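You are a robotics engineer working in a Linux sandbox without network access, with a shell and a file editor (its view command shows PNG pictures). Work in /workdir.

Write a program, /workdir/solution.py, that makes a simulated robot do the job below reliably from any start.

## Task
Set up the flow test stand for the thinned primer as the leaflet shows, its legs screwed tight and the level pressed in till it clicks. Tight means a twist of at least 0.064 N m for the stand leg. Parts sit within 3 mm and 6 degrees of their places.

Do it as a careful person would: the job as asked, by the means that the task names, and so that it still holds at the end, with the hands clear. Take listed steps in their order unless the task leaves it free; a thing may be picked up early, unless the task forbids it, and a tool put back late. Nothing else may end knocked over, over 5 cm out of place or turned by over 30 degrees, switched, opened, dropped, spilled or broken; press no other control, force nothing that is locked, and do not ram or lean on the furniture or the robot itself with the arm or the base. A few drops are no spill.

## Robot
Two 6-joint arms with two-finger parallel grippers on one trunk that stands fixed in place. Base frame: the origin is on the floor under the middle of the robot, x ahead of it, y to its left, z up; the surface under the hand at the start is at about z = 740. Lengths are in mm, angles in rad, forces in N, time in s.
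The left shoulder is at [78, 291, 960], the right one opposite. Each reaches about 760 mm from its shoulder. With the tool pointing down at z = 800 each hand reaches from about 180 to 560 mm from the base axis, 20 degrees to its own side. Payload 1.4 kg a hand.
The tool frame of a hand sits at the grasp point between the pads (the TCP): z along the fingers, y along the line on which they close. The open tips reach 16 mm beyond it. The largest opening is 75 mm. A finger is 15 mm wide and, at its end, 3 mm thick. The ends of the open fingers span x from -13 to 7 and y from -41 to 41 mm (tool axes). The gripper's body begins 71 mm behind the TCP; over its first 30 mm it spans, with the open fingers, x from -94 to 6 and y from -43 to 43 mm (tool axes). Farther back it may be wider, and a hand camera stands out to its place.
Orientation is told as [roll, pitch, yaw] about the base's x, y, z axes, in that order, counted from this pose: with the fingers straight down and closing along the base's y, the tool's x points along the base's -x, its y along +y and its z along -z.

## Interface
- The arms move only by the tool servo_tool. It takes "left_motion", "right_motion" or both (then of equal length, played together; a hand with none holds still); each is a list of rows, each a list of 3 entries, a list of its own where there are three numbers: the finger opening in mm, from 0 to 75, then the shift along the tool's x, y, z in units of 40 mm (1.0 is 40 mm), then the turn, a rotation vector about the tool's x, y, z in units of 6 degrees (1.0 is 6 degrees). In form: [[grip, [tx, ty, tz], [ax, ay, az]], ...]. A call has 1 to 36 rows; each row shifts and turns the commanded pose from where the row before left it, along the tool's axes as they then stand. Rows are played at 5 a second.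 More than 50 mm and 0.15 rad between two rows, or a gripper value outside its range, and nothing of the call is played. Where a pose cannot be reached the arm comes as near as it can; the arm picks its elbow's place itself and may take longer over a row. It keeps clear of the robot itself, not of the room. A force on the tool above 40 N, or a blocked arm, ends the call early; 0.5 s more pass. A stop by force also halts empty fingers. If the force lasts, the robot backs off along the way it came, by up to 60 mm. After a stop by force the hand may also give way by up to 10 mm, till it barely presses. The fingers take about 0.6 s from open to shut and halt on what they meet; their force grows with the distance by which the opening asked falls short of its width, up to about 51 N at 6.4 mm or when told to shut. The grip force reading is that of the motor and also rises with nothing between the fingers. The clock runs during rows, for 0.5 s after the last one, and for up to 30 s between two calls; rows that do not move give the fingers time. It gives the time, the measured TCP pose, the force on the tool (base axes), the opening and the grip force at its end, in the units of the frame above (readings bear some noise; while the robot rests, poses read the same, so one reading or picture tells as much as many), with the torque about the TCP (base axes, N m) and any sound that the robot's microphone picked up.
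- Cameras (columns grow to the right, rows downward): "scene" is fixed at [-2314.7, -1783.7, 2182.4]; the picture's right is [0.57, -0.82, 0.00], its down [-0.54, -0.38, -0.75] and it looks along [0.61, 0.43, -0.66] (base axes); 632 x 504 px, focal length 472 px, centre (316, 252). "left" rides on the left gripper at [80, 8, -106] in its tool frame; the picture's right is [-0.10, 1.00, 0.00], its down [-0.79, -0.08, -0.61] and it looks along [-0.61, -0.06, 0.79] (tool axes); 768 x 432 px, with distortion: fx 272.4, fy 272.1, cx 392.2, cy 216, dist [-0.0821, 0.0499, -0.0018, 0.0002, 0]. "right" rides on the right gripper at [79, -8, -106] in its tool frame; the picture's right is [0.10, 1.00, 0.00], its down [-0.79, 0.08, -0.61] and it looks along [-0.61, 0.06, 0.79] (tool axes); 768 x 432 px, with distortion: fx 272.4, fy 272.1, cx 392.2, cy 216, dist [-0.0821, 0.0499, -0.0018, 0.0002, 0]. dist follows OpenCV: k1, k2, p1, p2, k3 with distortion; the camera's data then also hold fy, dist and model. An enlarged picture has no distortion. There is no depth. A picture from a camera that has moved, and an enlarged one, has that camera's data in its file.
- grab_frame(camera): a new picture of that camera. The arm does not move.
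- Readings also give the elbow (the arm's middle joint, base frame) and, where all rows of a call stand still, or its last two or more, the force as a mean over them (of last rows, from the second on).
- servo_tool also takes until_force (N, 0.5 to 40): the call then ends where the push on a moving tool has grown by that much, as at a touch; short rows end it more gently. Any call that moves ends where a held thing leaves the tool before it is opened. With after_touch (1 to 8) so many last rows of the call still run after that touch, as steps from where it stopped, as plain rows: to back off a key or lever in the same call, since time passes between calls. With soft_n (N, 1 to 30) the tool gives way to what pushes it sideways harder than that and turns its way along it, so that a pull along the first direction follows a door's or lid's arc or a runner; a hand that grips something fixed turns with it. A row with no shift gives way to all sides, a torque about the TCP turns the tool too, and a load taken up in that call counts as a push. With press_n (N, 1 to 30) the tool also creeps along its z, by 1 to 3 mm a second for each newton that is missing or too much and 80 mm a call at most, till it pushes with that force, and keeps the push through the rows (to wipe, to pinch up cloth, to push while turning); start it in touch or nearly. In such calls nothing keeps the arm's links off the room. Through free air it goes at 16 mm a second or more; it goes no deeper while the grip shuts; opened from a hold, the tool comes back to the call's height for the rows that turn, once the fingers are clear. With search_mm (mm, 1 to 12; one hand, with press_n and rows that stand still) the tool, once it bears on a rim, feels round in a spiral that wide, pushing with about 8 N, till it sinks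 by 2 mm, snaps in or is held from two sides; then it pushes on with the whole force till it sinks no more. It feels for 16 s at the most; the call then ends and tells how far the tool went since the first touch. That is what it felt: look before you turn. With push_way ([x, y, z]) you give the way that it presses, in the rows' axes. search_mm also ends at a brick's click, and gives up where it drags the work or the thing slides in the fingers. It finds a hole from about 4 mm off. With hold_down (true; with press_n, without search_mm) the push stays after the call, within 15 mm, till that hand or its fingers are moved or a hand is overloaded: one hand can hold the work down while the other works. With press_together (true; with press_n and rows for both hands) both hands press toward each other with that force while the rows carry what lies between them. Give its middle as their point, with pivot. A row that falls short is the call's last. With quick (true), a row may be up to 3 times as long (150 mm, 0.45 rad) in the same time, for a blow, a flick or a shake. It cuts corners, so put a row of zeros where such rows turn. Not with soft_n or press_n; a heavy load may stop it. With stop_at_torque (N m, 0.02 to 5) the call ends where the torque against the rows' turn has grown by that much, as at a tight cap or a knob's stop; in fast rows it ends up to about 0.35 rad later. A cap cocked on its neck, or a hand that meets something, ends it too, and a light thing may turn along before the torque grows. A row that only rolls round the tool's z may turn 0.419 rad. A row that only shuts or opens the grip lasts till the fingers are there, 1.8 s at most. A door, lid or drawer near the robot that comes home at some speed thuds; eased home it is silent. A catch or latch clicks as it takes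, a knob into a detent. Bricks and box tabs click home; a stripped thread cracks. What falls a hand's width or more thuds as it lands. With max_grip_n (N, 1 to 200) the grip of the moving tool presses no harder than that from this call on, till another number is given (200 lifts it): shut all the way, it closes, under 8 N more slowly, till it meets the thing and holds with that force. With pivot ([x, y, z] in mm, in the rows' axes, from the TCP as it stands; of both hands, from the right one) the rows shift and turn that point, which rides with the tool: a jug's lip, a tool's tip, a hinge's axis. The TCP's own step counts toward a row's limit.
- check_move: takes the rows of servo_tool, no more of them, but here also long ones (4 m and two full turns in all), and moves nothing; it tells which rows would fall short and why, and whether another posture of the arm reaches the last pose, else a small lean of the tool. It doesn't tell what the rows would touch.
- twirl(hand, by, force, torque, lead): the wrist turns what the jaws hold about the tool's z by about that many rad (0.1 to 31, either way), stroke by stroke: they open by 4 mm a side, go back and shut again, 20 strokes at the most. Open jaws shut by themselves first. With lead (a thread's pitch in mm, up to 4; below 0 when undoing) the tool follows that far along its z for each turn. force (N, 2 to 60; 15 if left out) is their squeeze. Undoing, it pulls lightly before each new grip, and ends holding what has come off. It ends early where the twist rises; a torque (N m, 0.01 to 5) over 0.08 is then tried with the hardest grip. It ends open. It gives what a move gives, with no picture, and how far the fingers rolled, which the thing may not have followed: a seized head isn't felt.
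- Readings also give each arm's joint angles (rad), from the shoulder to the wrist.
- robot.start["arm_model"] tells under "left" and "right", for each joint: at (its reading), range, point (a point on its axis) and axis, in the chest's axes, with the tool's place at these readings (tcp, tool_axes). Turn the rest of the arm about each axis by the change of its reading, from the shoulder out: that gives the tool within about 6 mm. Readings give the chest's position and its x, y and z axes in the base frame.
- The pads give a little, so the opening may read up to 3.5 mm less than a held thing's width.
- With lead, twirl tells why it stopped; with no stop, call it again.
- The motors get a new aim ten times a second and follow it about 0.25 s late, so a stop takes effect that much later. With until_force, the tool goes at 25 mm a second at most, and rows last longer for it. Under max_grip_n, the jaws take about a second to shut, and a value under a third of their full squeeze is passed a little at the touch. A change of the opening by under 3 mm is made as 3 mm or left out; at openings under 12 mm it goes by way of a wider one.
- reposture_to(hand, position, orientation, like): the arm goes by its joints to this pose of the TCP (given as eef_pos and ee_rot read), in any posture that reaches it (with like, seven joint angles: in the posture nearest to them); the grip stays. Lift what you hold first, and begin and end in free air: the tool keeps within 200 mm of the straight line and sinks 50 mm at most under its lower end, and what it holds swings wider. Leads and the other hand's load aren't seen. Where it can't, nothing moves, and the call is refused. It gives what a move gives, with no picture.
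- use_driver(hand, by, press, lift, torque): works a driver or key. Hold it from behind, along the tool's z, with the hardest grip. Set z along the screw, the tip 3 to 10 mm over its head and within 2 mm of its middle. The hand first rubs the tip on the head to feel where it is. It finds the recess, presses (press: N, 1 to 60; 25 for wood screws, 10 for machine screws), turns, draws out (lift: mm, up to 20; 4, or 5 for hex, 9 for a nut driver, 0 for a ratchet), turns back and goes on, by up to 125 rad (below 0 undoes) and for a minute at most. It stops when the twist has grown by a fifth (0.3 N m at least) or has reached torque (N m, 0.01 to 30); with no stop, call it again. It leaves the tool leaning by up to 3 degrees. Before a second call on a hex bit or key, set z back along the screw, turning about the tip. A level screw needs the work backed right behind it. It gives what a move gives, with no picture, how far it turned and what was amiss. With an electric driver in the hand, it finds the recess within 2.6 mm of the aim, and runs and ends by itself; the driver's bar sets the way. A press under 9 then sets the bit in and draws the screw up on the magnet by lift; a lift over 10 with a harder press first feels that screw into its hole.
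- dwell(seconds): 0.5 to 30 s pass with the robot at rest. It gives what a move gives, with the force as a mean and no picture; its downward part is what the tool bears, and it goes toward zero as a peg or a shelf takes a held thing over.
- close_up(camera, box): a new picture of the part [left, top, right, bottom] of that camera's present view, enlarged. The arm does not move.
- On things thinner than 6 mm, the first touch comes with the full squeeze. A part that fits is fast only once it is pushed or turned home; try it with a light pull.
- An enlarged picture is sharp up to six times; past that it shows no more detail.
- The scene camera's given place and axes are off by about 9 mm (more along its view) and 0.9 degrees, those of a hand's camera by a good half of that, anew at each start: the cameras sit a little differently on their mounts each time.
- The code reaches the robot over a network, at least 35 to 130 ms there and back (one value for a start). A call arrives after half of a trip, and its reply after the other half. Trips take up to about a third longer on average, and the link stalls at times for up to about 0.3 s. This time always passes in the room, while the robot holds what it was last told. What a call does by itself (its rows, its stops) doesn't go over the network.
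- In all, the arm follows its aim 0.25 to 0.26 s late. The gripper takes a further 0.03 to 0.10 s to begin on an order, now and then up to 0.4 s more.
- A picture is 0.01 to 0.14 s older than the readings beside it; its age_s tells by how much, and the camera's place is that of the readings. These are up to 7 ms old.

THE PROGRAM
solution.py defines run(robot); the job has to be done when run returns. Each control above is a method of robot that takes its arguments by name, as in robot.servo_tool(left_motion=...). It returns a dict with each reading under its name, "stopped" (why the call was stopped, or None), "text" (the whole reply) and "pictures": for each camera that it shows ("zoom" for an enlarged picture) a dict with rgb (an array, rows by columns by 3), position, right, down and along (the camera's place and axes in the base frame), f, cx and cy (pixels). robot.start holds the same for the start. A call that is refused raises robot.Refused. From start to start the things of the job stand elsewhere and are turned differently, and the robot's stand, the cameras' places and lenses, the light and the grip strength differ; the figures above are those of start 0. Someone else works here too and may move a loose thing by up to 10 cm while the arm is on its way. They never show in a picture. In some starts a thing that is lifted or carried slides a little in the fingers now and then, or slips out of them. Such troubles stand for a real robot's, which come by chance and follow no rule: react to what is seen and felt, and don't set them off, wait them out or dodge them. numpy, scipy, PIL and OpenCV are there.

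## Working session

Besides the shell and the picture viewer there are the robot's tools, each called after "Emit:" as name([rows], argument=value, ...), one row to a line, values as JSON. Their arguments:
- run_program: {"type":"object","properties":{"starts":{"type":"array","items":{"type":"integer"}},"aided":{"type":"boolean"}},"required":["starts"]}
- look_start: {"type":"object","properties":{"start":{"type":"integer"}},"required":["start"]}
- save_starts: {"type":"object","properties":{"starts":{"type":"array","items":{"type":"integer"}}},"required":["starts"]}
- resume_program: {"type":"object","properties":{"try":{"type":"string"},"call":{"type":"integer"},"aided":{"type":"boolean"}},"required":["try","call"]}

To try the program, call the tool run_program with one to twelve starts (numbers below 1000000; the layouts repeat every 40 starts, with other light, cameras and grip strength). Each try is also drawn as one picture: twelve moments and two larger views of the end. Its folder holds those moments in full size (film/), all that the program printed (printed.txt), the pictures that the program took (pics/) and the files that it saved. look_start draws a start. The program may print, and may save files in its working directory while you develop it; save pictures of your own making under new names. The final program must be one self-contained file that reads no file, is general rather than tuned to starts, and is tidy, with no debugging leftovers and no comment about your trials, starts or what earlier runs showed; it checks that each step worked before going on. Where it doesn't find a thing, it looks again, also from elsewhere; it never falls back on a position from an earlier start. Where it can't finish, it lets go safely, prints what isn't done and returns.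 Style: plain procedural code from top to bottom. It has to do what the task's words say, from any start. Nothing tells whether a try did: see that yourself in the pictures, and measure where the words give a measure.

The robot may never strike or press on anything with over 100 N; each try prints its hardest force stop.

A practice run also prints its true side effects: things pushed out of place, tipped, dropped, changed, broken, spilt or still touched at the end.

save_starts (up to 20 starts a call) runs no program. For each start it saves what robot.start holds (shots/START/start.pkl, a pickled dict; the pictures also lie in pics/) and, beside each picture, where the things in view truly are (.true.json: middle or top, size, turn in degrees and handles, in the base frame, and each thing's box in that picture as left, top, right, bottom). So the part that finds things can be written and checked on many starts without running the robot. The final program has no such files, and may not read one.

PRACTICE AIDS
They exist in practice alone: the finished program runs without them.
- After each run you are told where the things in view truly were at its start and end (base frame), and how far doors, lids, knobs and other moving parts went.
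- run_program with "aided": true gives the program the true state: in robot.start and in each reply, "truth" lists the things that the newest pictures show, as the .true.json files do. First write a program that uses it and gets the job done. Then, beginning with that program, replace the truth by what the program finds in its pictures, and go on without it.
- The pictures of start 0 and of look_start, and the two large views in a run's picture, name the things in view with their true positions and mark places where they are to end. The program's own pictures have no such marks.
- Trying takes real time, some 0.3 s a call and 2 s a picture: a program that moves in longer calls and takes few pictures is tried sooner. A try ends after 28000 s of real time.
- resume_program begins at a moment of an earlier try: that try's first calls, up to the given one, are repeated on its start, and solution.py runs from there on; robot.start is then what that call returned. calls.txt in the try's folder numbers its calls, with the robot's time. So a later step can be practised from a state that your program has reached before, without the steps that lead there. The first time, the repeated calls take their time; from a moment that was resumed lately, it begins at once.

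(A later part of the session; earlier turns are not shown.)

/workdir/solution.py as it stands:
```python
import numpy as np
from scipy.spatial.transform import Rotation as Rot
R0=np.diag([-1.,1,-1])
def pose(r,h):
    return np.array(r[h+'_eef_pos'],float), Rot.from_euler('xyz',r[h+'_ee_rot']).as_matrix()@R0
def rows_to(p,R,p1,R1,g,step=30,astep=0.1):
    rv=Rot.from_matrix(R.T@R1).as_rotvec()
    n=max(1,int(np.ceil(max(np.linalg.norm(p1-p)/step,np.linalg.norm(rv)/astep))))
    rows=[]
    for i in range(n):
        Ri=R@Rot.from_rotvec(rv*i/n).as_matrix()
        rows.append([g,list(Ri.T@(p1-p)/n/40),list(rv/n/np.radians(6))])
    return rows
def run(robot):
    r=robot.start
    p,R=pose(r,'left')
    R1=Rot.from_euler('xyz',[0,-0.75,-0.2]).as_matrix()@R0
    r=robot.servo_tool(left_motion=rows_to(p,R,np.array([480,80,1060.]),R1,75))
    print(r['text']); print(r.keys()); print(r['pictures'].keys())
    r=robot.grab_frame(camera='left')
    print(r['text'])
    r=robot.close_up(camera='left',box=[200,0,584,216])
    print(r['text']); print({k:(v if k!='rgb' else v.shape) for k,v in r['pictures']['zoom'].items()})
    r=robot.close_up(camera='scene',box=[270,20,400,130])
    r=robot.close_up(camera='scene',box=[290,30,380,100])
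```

View /workdir/v/a.png

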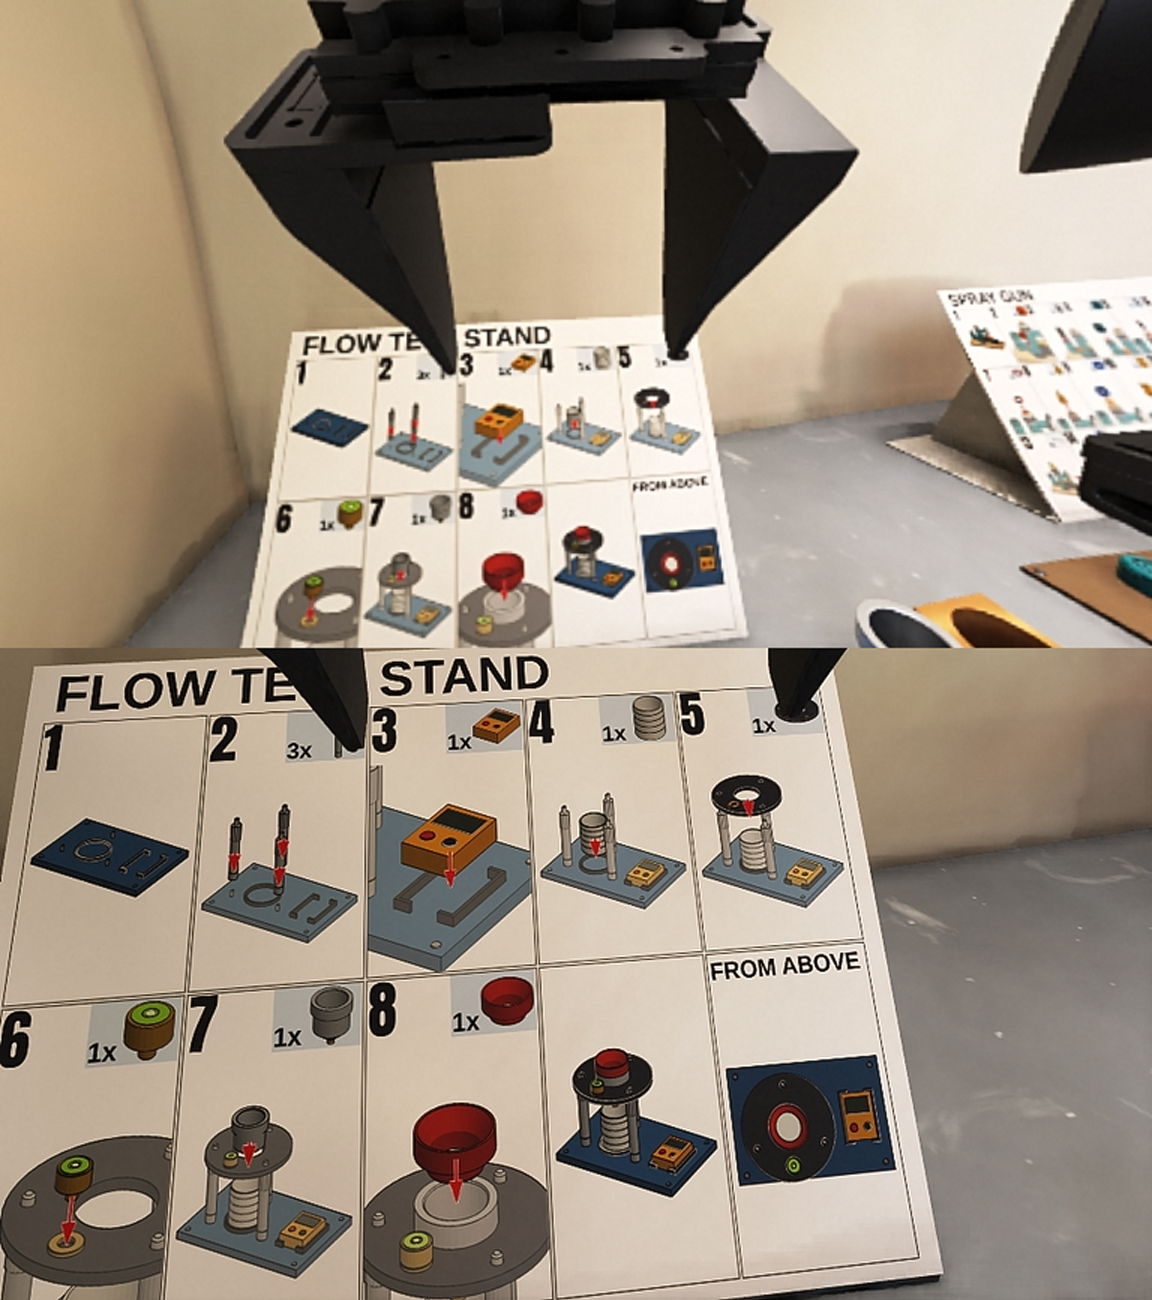

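```bash
cd /workdir; cat > base.py <<'E'
import numpy as np, cv2, pickle
from scipy.spatial.transform import Rotation as Rot
R0=np.diag([-1.,1,-1])
def pose(r,h):
    return np.array(r[h+'_eef_pos'],float), Rot.from_euler('xyz',r[h+'_ee_rot']).as_matrix()@R0
def ori(roll=0,pitch=0,yaw=0):
    return Rot.from_euler('xyz',[roll,pitch,yaw]).as_matrix()@R0
def rows_to(p,R,p1,R1,g,step=30,astep=0.1):
    p1=np.array(p1,float)
    rv=Rot.from_matrix(R.T@R1).as_rotvec()
    n=max(1,int(np.ceil(max(np.linalg.norm(p1-p)/step,np.linalg.norm(rv)/astep))))
    rows=[]
    for i in range(n):
        Ri=R@Rot.from_rotvec(rv*i/n).as_matrix()
        rows.append([g,list(Ri.T@(p1-p)/n/40),list(rv/n/np.radians(6))])
    return rows
def proj(pic,P):
    P=np.atleast_2d(np.array(P,float))-pic['position']
    x=P@pic['right']/(P@pic['along']); y=P@pic['down']/(P@pic['along'])
    if 'dist' in pic:
        k1,k2,p1,p2,k3=pic['dist']; r2=x*x+y*y; k=1+k1*r2+k2*r2*r2+k3*r2**3
        x,y=x*k+2*p1*x*y+p2*(r2+2*x*x), y*k+p1*(r2+2*y*y)+2*p2*x*y
    return np.c_[pic['cx']+pic['f']*x,pic['cy']+pic.get('fy',pic['f'])*y]
E
cat base.py > solution.py; cat >> solution.py <<'E'
def run(robot):
    r=robot.start
    def go(h,p1,R1,g=75):
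        nonlocal r
        p,R=pose(r,h)
        r=robot.servo_tool(**{h+'_motion':rows_to(p,R,p1,R1,g)})
        print(h,p1,r[h+'_eef_pos'],r[h+'_ee_rot'],r[h+'_joint angles'],r['stopped'])
    def zoom(h,pic,P,w):
        u,v=proj(pic,P)[0]
        hh=w*0.5625
        u=np.clip(u,w/2,768-w/2); v=np.clip(v,hh/2,432-hh/2)
        robot.close_up(camera=h,box=[int(u-w/2),int(v-hh/2),int(u+w/2),int(v+hh/2)])
    go('right',[300,-250,1000],ori())
    go('left',[520,110,1080],ori(0,-0.6,-0.1))
    pic=robot.grab_frame(camera='left')['pictures']['left']
    for box in ([400,30,600,142],[250,30,450,142],[130,30,330,142],[400,100,600,212],[250,100,450,212],[130,100,330,212]):
        robot.close_up(camera='left',box=box)
    go('left',[500,0,950],ori(0,0.2,-0.4))
    pic=robot.grab_frame(camera='left')['pictures']['left']
    zoom('left',pic,[490,0,750],384)
    zoom('left',pic,[490,30,750],192)
    zoom('left',pic,[490,-50,750],192)
    zoom('left',pic,[369,-47,750],128)
    go('left',[500,190,980],ori(0,0.2,0))
    pic=robot.grab_frame(camera='left')['pictures']['left']
    zoom('left',pic,[490,190,763],250)
    zoom('left',pic,[330,190,800],350)
    zoom('left',pic,[367,371,770],200)
    go('left',[350,190,1000],ori())
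    go('right',[480,-230,900],ori(0,0.1,0))
    pic=robot.grab_frame(camera='right')['pictures']['right']
    zoom('right',pic,[520,-171,773],200)
    zoom('right',pic,[406,-295,758],200)
    go('right',[270,-86,830],ori(0,0,0.5))
    pic=robot.grab_frame(camera='right')['pictures']['right']
    zoom('right',pic,[270,-86,750],128)
E
```

```text
(no output)
```

Emit:
run_program(starts=[0], aided=true)

```text
start 0: the program ran to its end; ended at 13 s after 28 calls; force stops 0; side effects: none; picture: runs/004_start0/film.png
truly, at the start (base frame, mm): catch beaker middle [367.0, 371.0, 770.0], turned -125.0 degrees; cup ring middle [490.0, 190.0, 763.0], turned -90.0 degrees; flow cup middle [520.0, -171.0, 773.0], turned 72.0 degrees; paint sieve middle [406.0, -295.0, 758.0], turned 61.0 degrees; stopwatch middle [369.0, -47.0, 749.0], turned 68.0 degrees; stand leg middle [330.0, 240.0, 808.0], turned -90.0 degrees; stand leg middle [330.0, 190.0, 808.0], turned -90.0 degrees; stand leg middle [330.0, 140.0, 808.0], turned -90.0 degrees; bubble level middle [270.0, -86.0, 750.0], turned 101.0 degrees; air cap middle [400.0, -455.0, 767.0], turned -90.0 degrees; nozzle seal middle [325.0, -460.0, 757.0], turned -90.0 degrees
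truly, at the end (base frame, mm): catch beaker middle [367.0, 371.0, 770.0], turned -125.0 degrees; cup ring middle [490.0, 190.0, 763.0], turned -90.0 degrees; flow cup middle [520.0, -171.0, 773.0], turned 72.0 degrees; paint sieve middle [406.0, -295.0, 758.0], turned 61.0 degrees; stopwatch middle [369.0, -47.0, 749.0], turned 68.0 degrees; stand leg middle [330.0, 240.0, 808.0], turned -90.0 degrees; stand leg middle [330.0, 190.0, 808.0], turned -90.0 degrees; stand leg middle [330.0, 140.0, 808.0], turned -90.0 degrees; bubble level middle [270.0, -86.0, 750.0], turned 101.0 degrees; air cap middle [400.0, -455.0, 767.0], turned -90.0 degrees; leaflet middle [715.0, 95.0, 873.0], turned -98.0 degrees; air filter middle [485.0, -475.0, 767.0], turned -90.0 degrees
right [300, -250, 1000] [303.1, -247.2, 999.8] [0.0, -0.003, -0.002] [0.182, 0.073, 0.0, 1.67, 1.395, 1.571, 0.182] None
left [520, 110, 1080] [518.2, 105.5, 1085.1] [-0.016, -0.611, -0.094] [0.436, 0.764, 0.0, 0.372, 1.417, 1.751, 0.284] None
left [500, 0, 950] [518.6, 105.4, 1082.3] [-0.014, -0.605, -0.094] [0.436, 0.764, 0.0, 0.38, 1.414, 1.751, 0.284] None
left [500, 190, 980] [517.6, 111.1, 1079.4] [-0.01, -0.581, -0.089] [0.424, 0.796, 0.0, 0.326, 1.461, 1.744, 0.283] None
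left [350, 190, 1000] [352.5, 192.4, 998.4] [0.015, 0.012, 0.002] [0.314, 0.333, 0.0, 1.363, 1.461, 1.583, 0.316] None
right [480, -230, 900] [475.4, -231.1, 904.6] [-0.005, 0.085, -0.006] [0.147, 0.944, 0.0, 0.764, 1.518, 1.564, 0.15] None
right [270, -86, 830] [269.0, -89.9, 828.9] [0.012, 0.026, 0.513] [0.744, 0.428, 0.0, 1.936, 0.801, 1.553, 0.23] None
```

```bash
cd /workdir; ls runs/004_start0/pics/*.png; cat > mont.py <<'E'
import sys,cv2,numpy as np
# usage: mont.py out cols scale files...
out,cols,sc=sys.argv[1],int(sys.argv[2]),float(sys.argv[3])
ims=[]
for f in sys.argv[4:]:
    a=cv2.imread(f)
    if 'scene' not in f and 'noflip' not in f: a=a[::-1,::-1]
    s=min(768/a.shape[1],432/a.shape[0])*sc
    a=cv2.resize(a,None,fx=s,fy=s,interpolation=cv2.INTER_AREA if s<1 else cv2.INTER_CUBIC)
    b=np.zeros((int(432*sc)+1,int(768*sc)+1,3),np.uint8); b[:a.shape[0],:a.shape[1]]=a[:b.shape[0],:b.shape[1]]
    cv2.putText(b,f.split('/')[-1][:-4],(3,14),0,0.5,(0,255,255),1)
    ims.append(b)
while len(ims)%cols: ims.append(np.zeros_like(ims[0]))
cv2.imwrite(out,np.vstack([np.hstack(ims[i:i+cols]) for i in range(0,len(ims),cols)]))
E
cd runs/004_start0/pics; python3 ../../../mont.py ../../../v/a.png 2 1 00[4-9]_zoom.png; python3 ../../../mont.py ../../../v/b.png 2 1 02[2-8]*.png
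```

```text
runs/004_start0/pics/000_left.png
runs/004_start0/pics/000_right.png
runs/004_start0/pics/000_scene.png
runs/004_start0/pics/003_left.png
runs/004_start0/pics/004_zoom.png
runs/004_start0/pics/005_zoom.png
runs/004_start0/pics/006_zoom.png
runs/004_start0/pics/007_zoom.png
runs/004_start0/pics/008_zoom.png
runs/004_start0/pics/009_zoom.png
runs/004_start0/pics/012_left.png
runs/004_start0/pics/013_zoom.png
runs/004_start0/pics/014_zoom.png
runs/004_start0/pics/015_zoom.png
runs/004_start0/pics/016_zoom.png
runs/004_start0/pics/018_left.png
runs/004_start0/pics/019_zoom.png
runs/004_start0/pics/020_zoom.png
runs/004_start0/pics/021_zoom.png
runs/004_start0/pics/025_right.png
runs/004_start0/pics/026_zoom.png
runs/004_start0/pics/027_zoom.png
runs/004_start0/pics/029_right.png
runs/004_start0/pics/030_zoom.png
```

View /workdir/v/a.png

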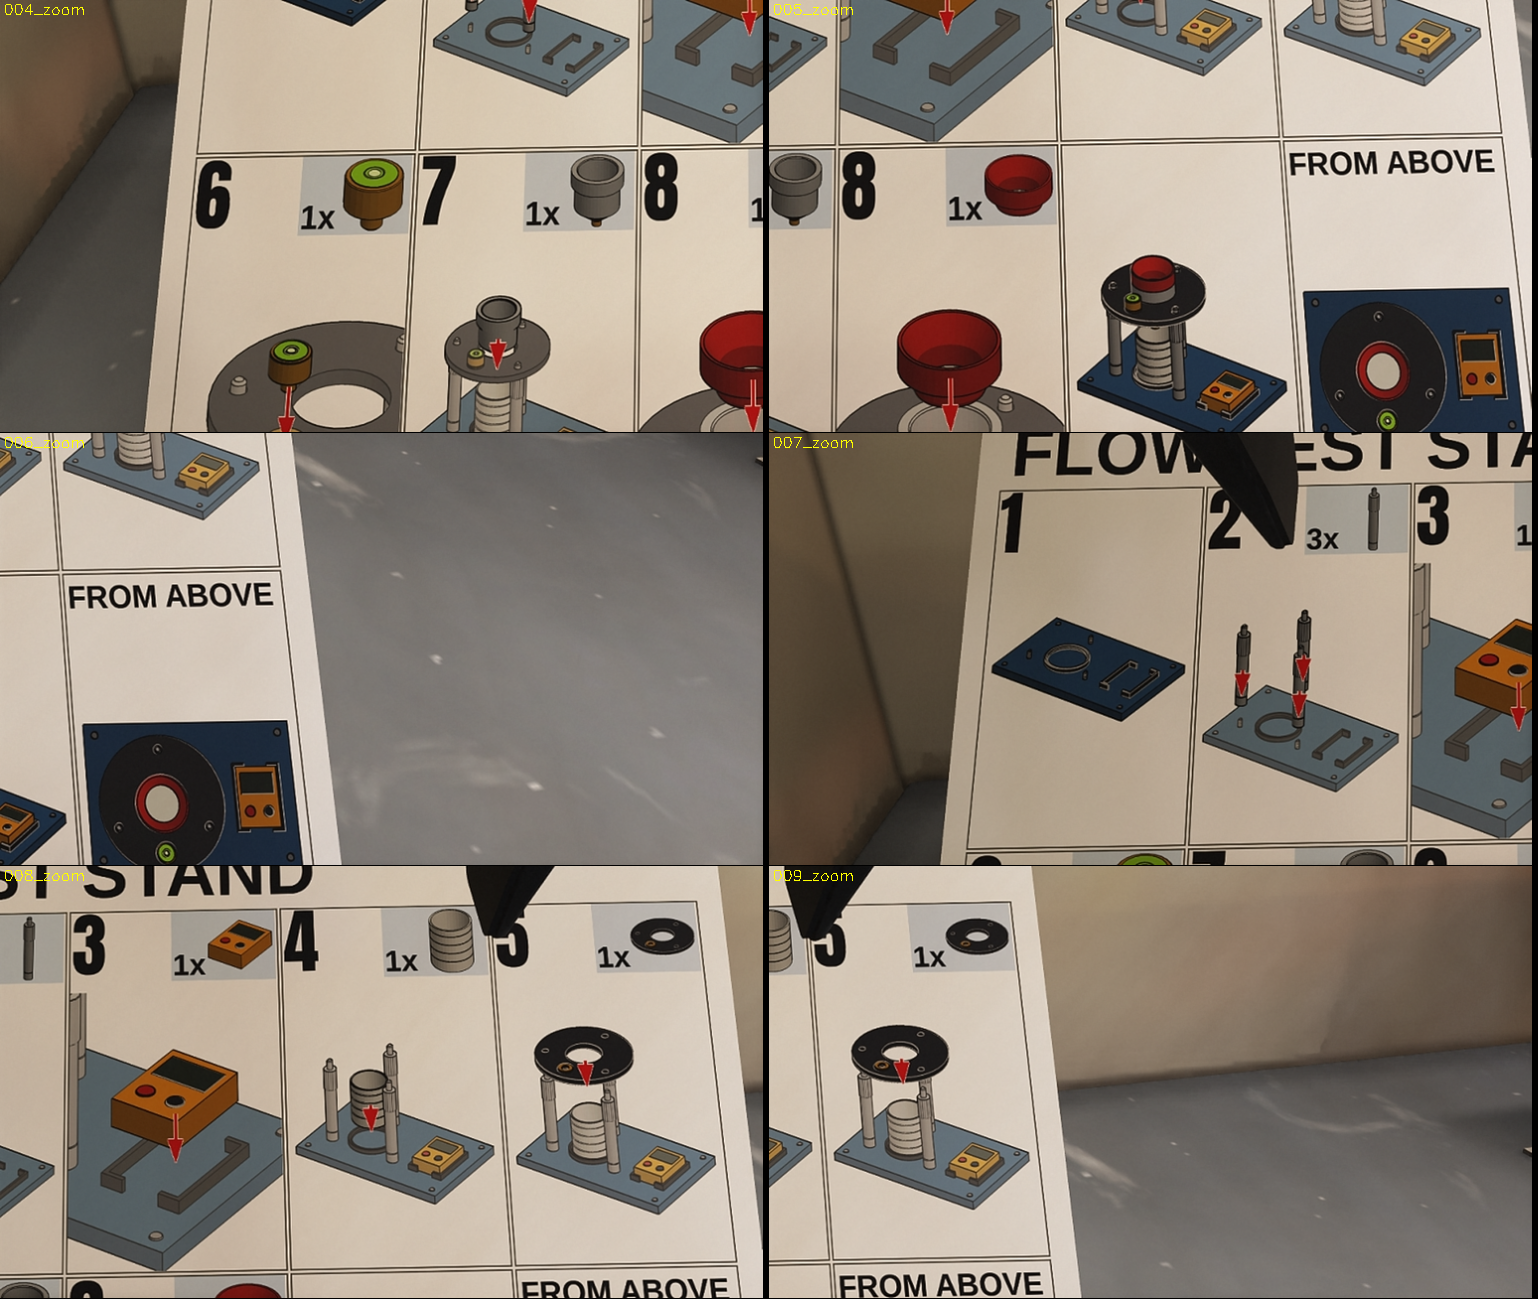

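View /workdir/v/b.png

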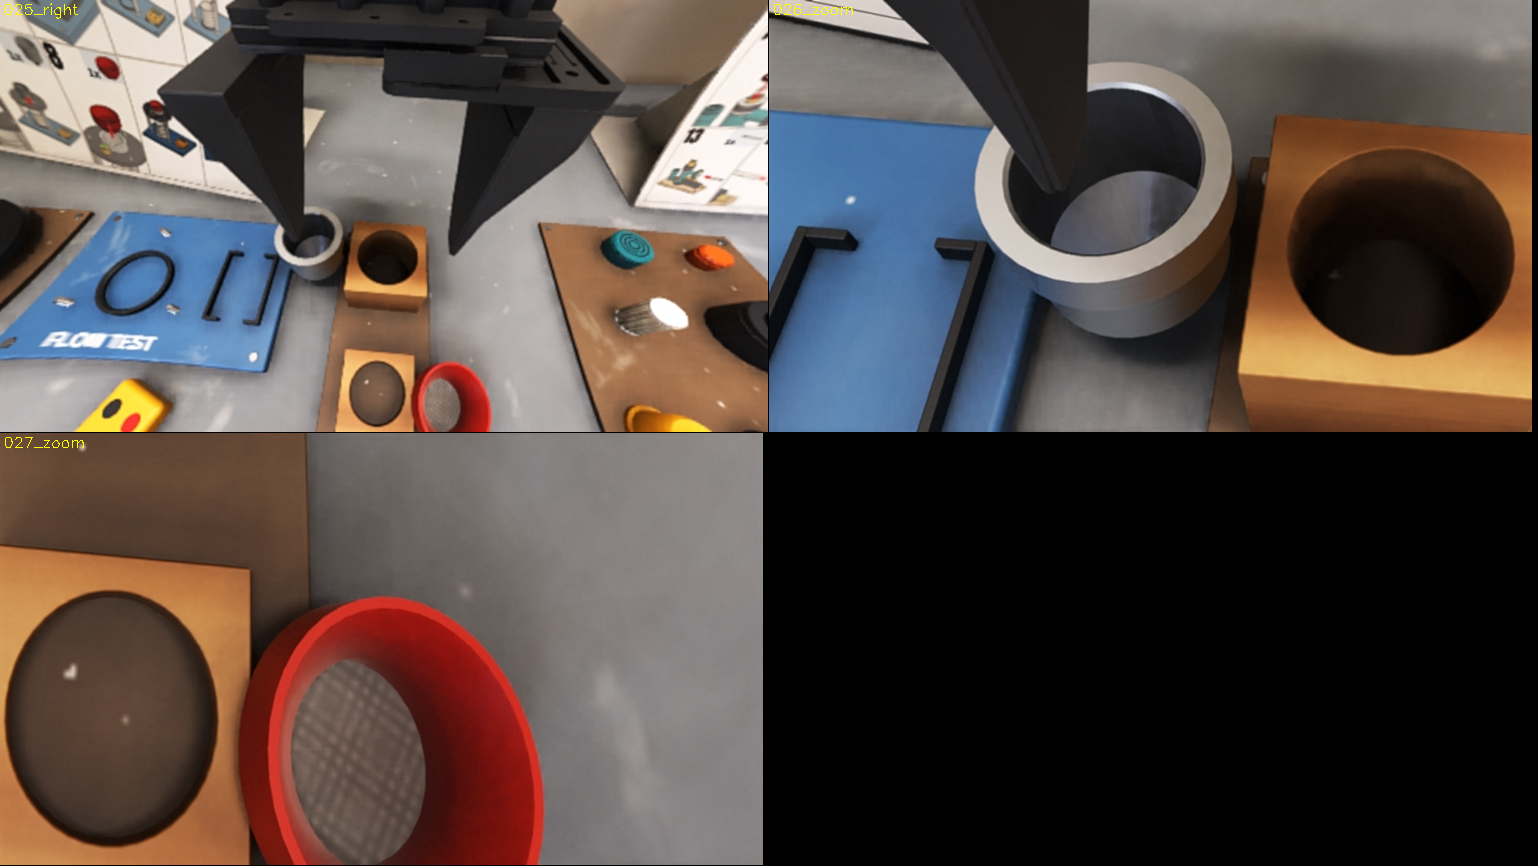

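```bash
cd /workdir; cat > top.py <<'E'
import pickle,sys,cv2,numpy as np
from base import *
def topview(pic,z=745,x0=150,x1=800,y0=-450,y1=550,s=1.0):
    xs=np.arange(x1,x0,-s); ys=np.arange(y1,y0,-s)
    X,Y=np.meshgrid(xs,ys,indexing='ij')
    P=np.c_[X.ravel(),Y.ravel(),np.full(X.size,z)]
    uv=proj(pic,P).astype(np.float32)
    d=(P-pic['position']); d/=np.linalg.norm(d,axis=1)[:,None]
    uv[d@pic['along']<0.45]=-10
    return cv2.remap(pic['rgb'],uv[:,0].reshape(X.shape),uv[:,1].reshape(X.shape),cv2.INTER_LINEAR)
if __name__=='__main__':
    ims=[]
    for s in map(int,sys.argv[1:]):
        d=pickle.load(open(f'shots/{s}/start.pkl','rb'))
        a=np.hstack([d['pictures'][h]['rgb'][::-1,::-1] for h in ('left','right')]).copy()
        cv2.putText(a,str(s),(5,25),0,1,(255,255,0),2)
        ims.append(a)
    cv2.imwrite('v/a.png',np.vstack(ims)[:,:,::-1])
E
python3 top.py 2 4 5 8; cp v/a.png v/b.png;  python3 top.py 13 14 16 17
```

```text
(no output)
```

View /workdir/v/b.png

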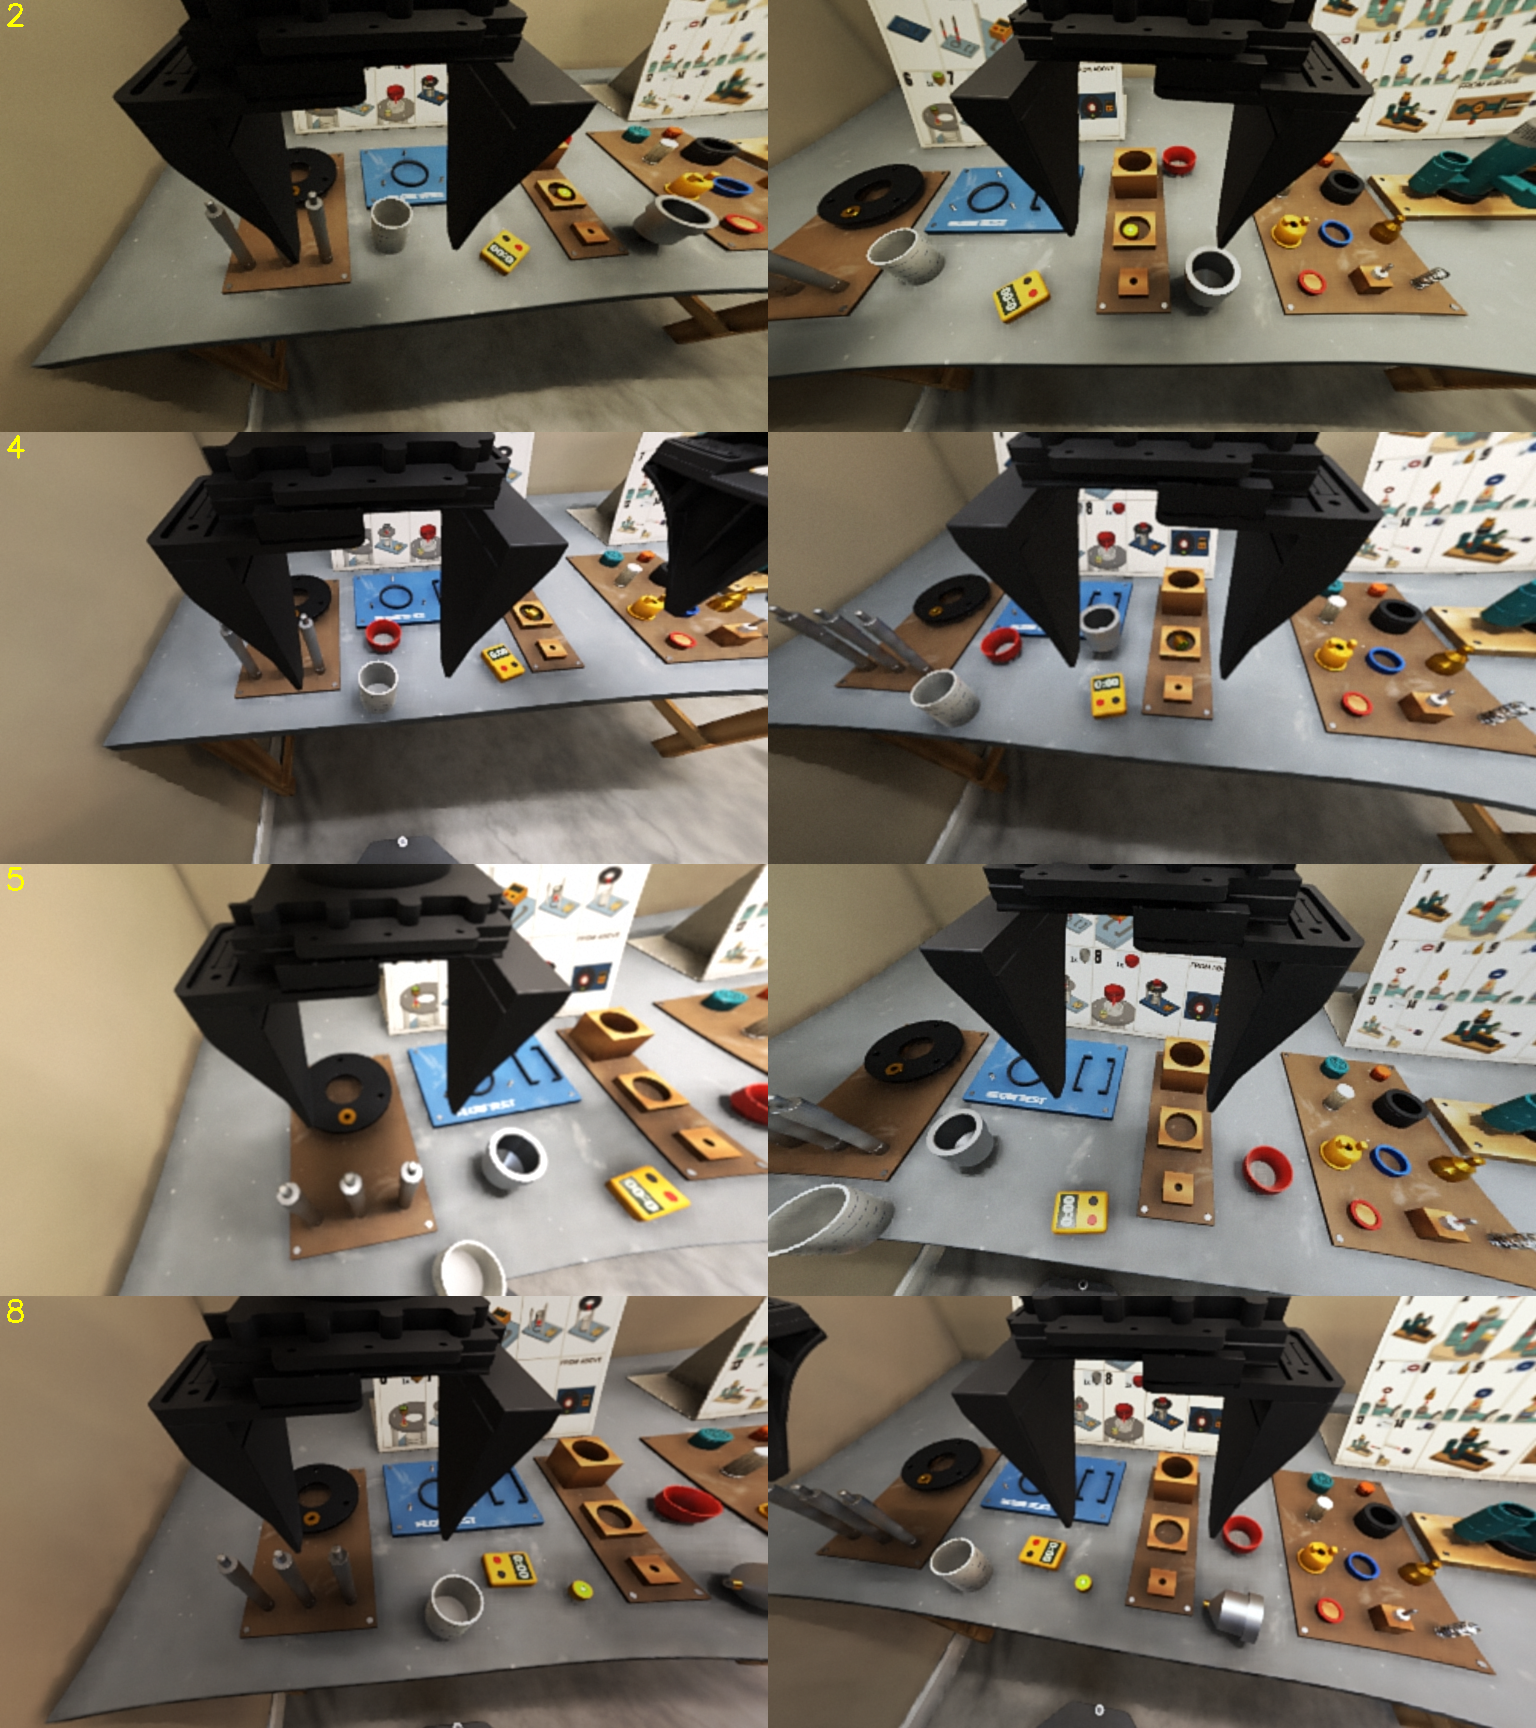

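View /workdir/v/a.png

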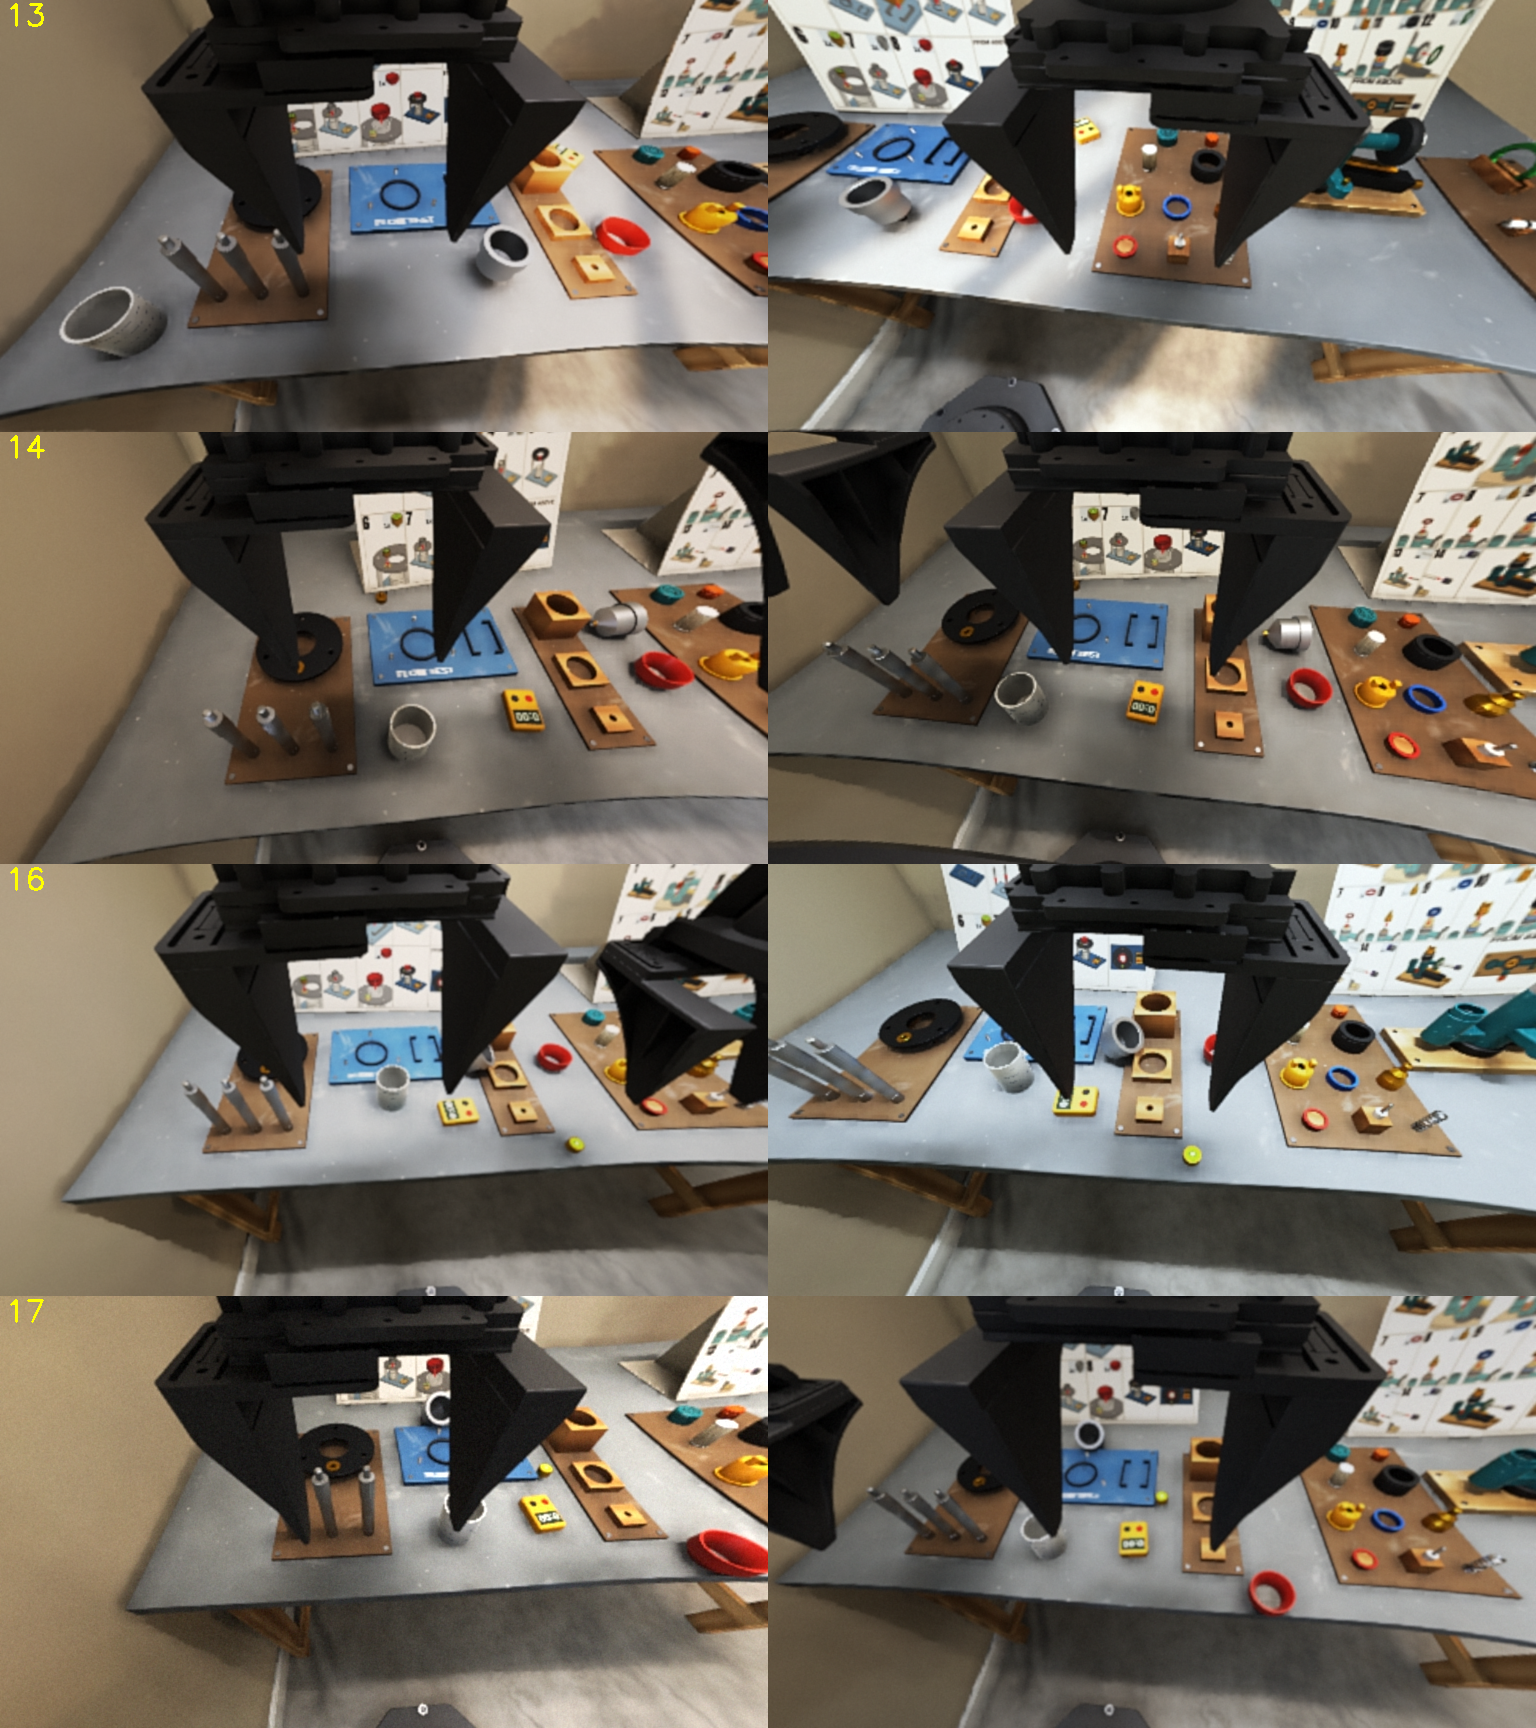

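```bash
cd /workdir; cat > kin.py <<'E'
import numpy as np, pickle
from base import *
def rotm(v): return cv2.Rodrigues(np.asarray(v,float))[0]
IDX=[0,1,3,4,5,6]
class Arm:
    def __init__(s,start,h):
        m=start['arm_model'][h]; C=np.array(start['chest axes']).T; c=np.array(start['chest position'])
        s.q0=np.array(m['at'])[IDX]; s.lim=np.array(m['range'])[IDX]
        s.pt=np.array(m['point'])[IDX]@C.T+c; s.ax=np.array(m['axis'])[IDX]@C.T; s.ax/=np.linalg.norm(s.ax,axis=1)[:,None]
        s.p=C@np.array(m['tcp'])+c; U,_,V=np.linalg.svd(C@np.array(m['tool_axes']).T); s.R=U@V
    def fk(s,q,full=False):
        R=np.eye(3); t=np.zeros(3); pts=[];axs=[]
        for i in range(6):
            pts.append(R@s.pt[i]+t); axs.append(R@s.ax[i])
            Ri=rotm(s.ax[i]*(q[i]-s.q0[i])); t=R@(s.pt[i]-Ri@s.pt[i])+t; R=R@Ri
        if full: return R@s.p+t,R@s.R,np.array(pts),np.array(axs)
        return R@s.p+t,R@s.R
    def ik(s,p,R,q=None,it=60):
        q=s.q0.copy() if q is None else np.array(q,float)
        for k in range(it):
            p1,R1,pts,axs=s.fk(q,True)
            e=np.r_[p-p1,200*Rot.from_matrix(R@R1.T).as_rotvec()]
            if np.linalg.norm(e)<0.05: break
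            J=np.r_[np.cross(axs,p1-pts).T,200*axs.T]
            dq=np.linalg.solve(J.T@J+25*np.eye(6),J.T@e)
            dq*=min(1,0.4/np.abs(dq).max())
            q=np.clip(q+dq,s.lim[:,0],s.lim[:,1])
        return q,np.linalg.norm(e)
if __name__=='__main__':
    d=pickle.load(open('shots/0/start.pkl','rb'))
    A={h:Arm(d,h) for h in ('left','right')}
    for h,p,rot,q in [('left',[518.2, 105.5, 1085.1],[-0.016, -0.611, -0.094],[0.436, 0.764, 0.0, 0.372, 1.417, 1.751, 0.284]),('right',[269.0, -89.9, 828.9],[0.012, 0.026, 0.513],[0.744, 0.428, 0.0, 1.936, 0.801, 1.553, 0.23]),('right',[475.4, -231.1, 904.6],[-0.005, 0.085, -0.006],[0.147, 0.944, 0.0, 0.764, 1.518, 1.564, 0.15])]:
        p1,R1=A[h].fk(np.array(q)[IDX]); print(p1-p,np.degrees(Rot.from_matrix(R1@ori(*rot).T).as_rotvec()))
    a=A['left']
    for z in (750,780,820,850,880,920,960):
        out=[]
        for pitch,yaw in ((0,0),(0,1),(0,1.57),(0,2.0),(-.2,0),(-.4,0),(-.6,0),(-.8,0),(-1.2,0),(-1.57,0)):
            q=None;best=None
            for x in range(300,900,5):
                q,e=a.ik(np.array([60+x,300,z]),ori(0,pitch,yaw),q)
                if e<1: best=x
                elif best: break
            out.append(best)
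        print(z,out)
E
python3 kin.py; python3 - <<'E'
import sys; sys.path.insert(0,'/workdir')
from top import *
d=pickle.load(open('shots/0/start.pkl','rb'))
ims=[]
for h in ('left','right'):
    a=topview(d['pictures'][h],z=748,x0=200,x1=750,y0=-400,y1=400).copy()
    for x in range(200,750,100): cv2.line(a,(0,750-x),(800,750-x),(0,255,0),1); cv2.putText(a,str(x),(0,750-x),0,.4,(0,255,0))
    for y in range(-400,400,100): cv2.line(a,(400-y,0),(400-y,550),(0,255,0),1); cv2.putText(a,str(y),(400-y,10),0,.4,(0,255,0))
    ims.append(a)
cv2.imwrite('v/a.png',np.hstack(ims)[:,:,::-1])
E
```

```text
[0.31031061 0.41623802 0.17914087] [ 0.03007006 -0.07237803  0.1145324 ]
[-0.17966196 -0.22562836 -0.20952118] [-0.01671671  0.04397589  0.06222051]
[0.01056891 0.40608482 0.46638198] [-0.04510304 -0.03252985  0.15277231]
750 [490, 510, 530, 550, 540, 590, 635, 675, 735, None]
780 [490, 505, 530, 550, 535, 585, 635, 675, 740, None]
820 [480, 500, 525, 540, 530, 580, 630, 675, 745, 765]
850 [470, 490, 515, 535, 520, 570, 620, 670, 745, 770]
880 [460, 480, 505, 520, 515, 565, 615, 665, 740, 775]
920 [440, 460, 480, 500, 500, 550, 600, 650, 735, 775]
960 [405, 425, 445, 465, 475, 530, 585, 635, 725, 775]
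```

View /workdir/v/a.png

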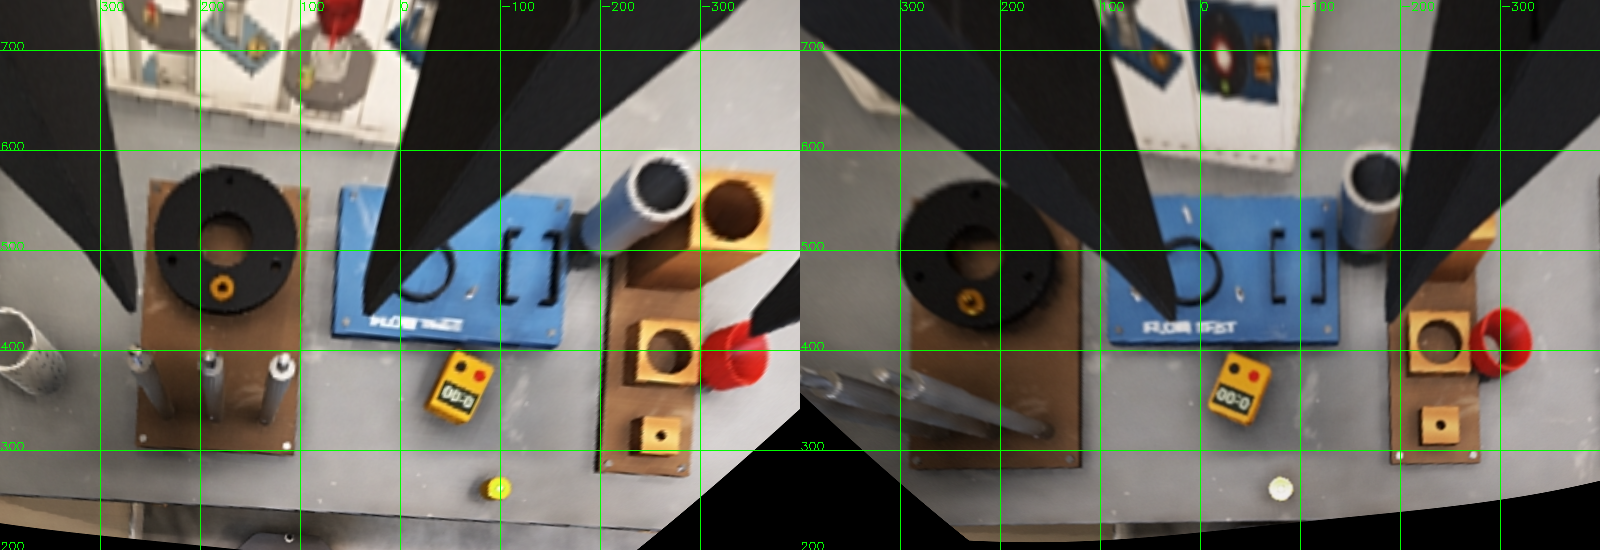

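```bash
cd /workdir; cat base.py > solution.py; cat >> solution.py <<'E'
def run(robot):
    np.set_printoptions(precision=2,suppress=True,linewidth=200)
    r=robot.start
    h='left'
    cp,cR=pose(r,h)
    def go(p1,R1,g=75,extra=0,**kw):
        nonlocal r,cp,cR
        p1=np.array(p1,float)
        r=robot.servo_tool(**{h+'_motion':rows_to(cp,cR,p1,R1,g,**kw)+[[g,[0,0,0],[0,0,0]]]*extra})
        cp,cR=p1,R1
        p,R=pose(r,h)
        print(p1,'err',p-p1,np.degrees(Rot.from_matrix(R@R1.T).as_rotvec()),r[h+'_contact_force'],r[h+'_moment'],r[h+'_joint angles'],r['stopped'],r['time'])
    go([480,80,950],ori(0,-0.5,-0.4))
    go(cp,cR);go(cp,cR,extra=5)
    for i in range(8): go(cp+[1,0,0],cR)
    for i in range(8): go(cp+[-1,0,0],cR)
    for i in range(8): go(cp+[0,1,0],cR)
    for i in range(8): go(cp+[0,-1,0],cR)
    for i in range(8): go(cp+[0,0,1],cR)
    for i in range(8): go(cp+[0,0,-1],cR)
    for d in ([20,0,0],[-20,0,0],[0,20,0],[0,-20,0],[0,0,20],[0,0,-20]):
        go(cp+d,cR); go(cp,cR,extra=3)
    for d in ([20,0,0],[-20,0,0],[0,20,0],[0,-20,0],[0,0,20],[0,0,-20]):
        go(cp+d,cR,step=2)
    print(robot.check_move(left_motion=rows_to(cp,cR,[700,0,900],ori(),75)))
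E
```

```text
(no output)
```

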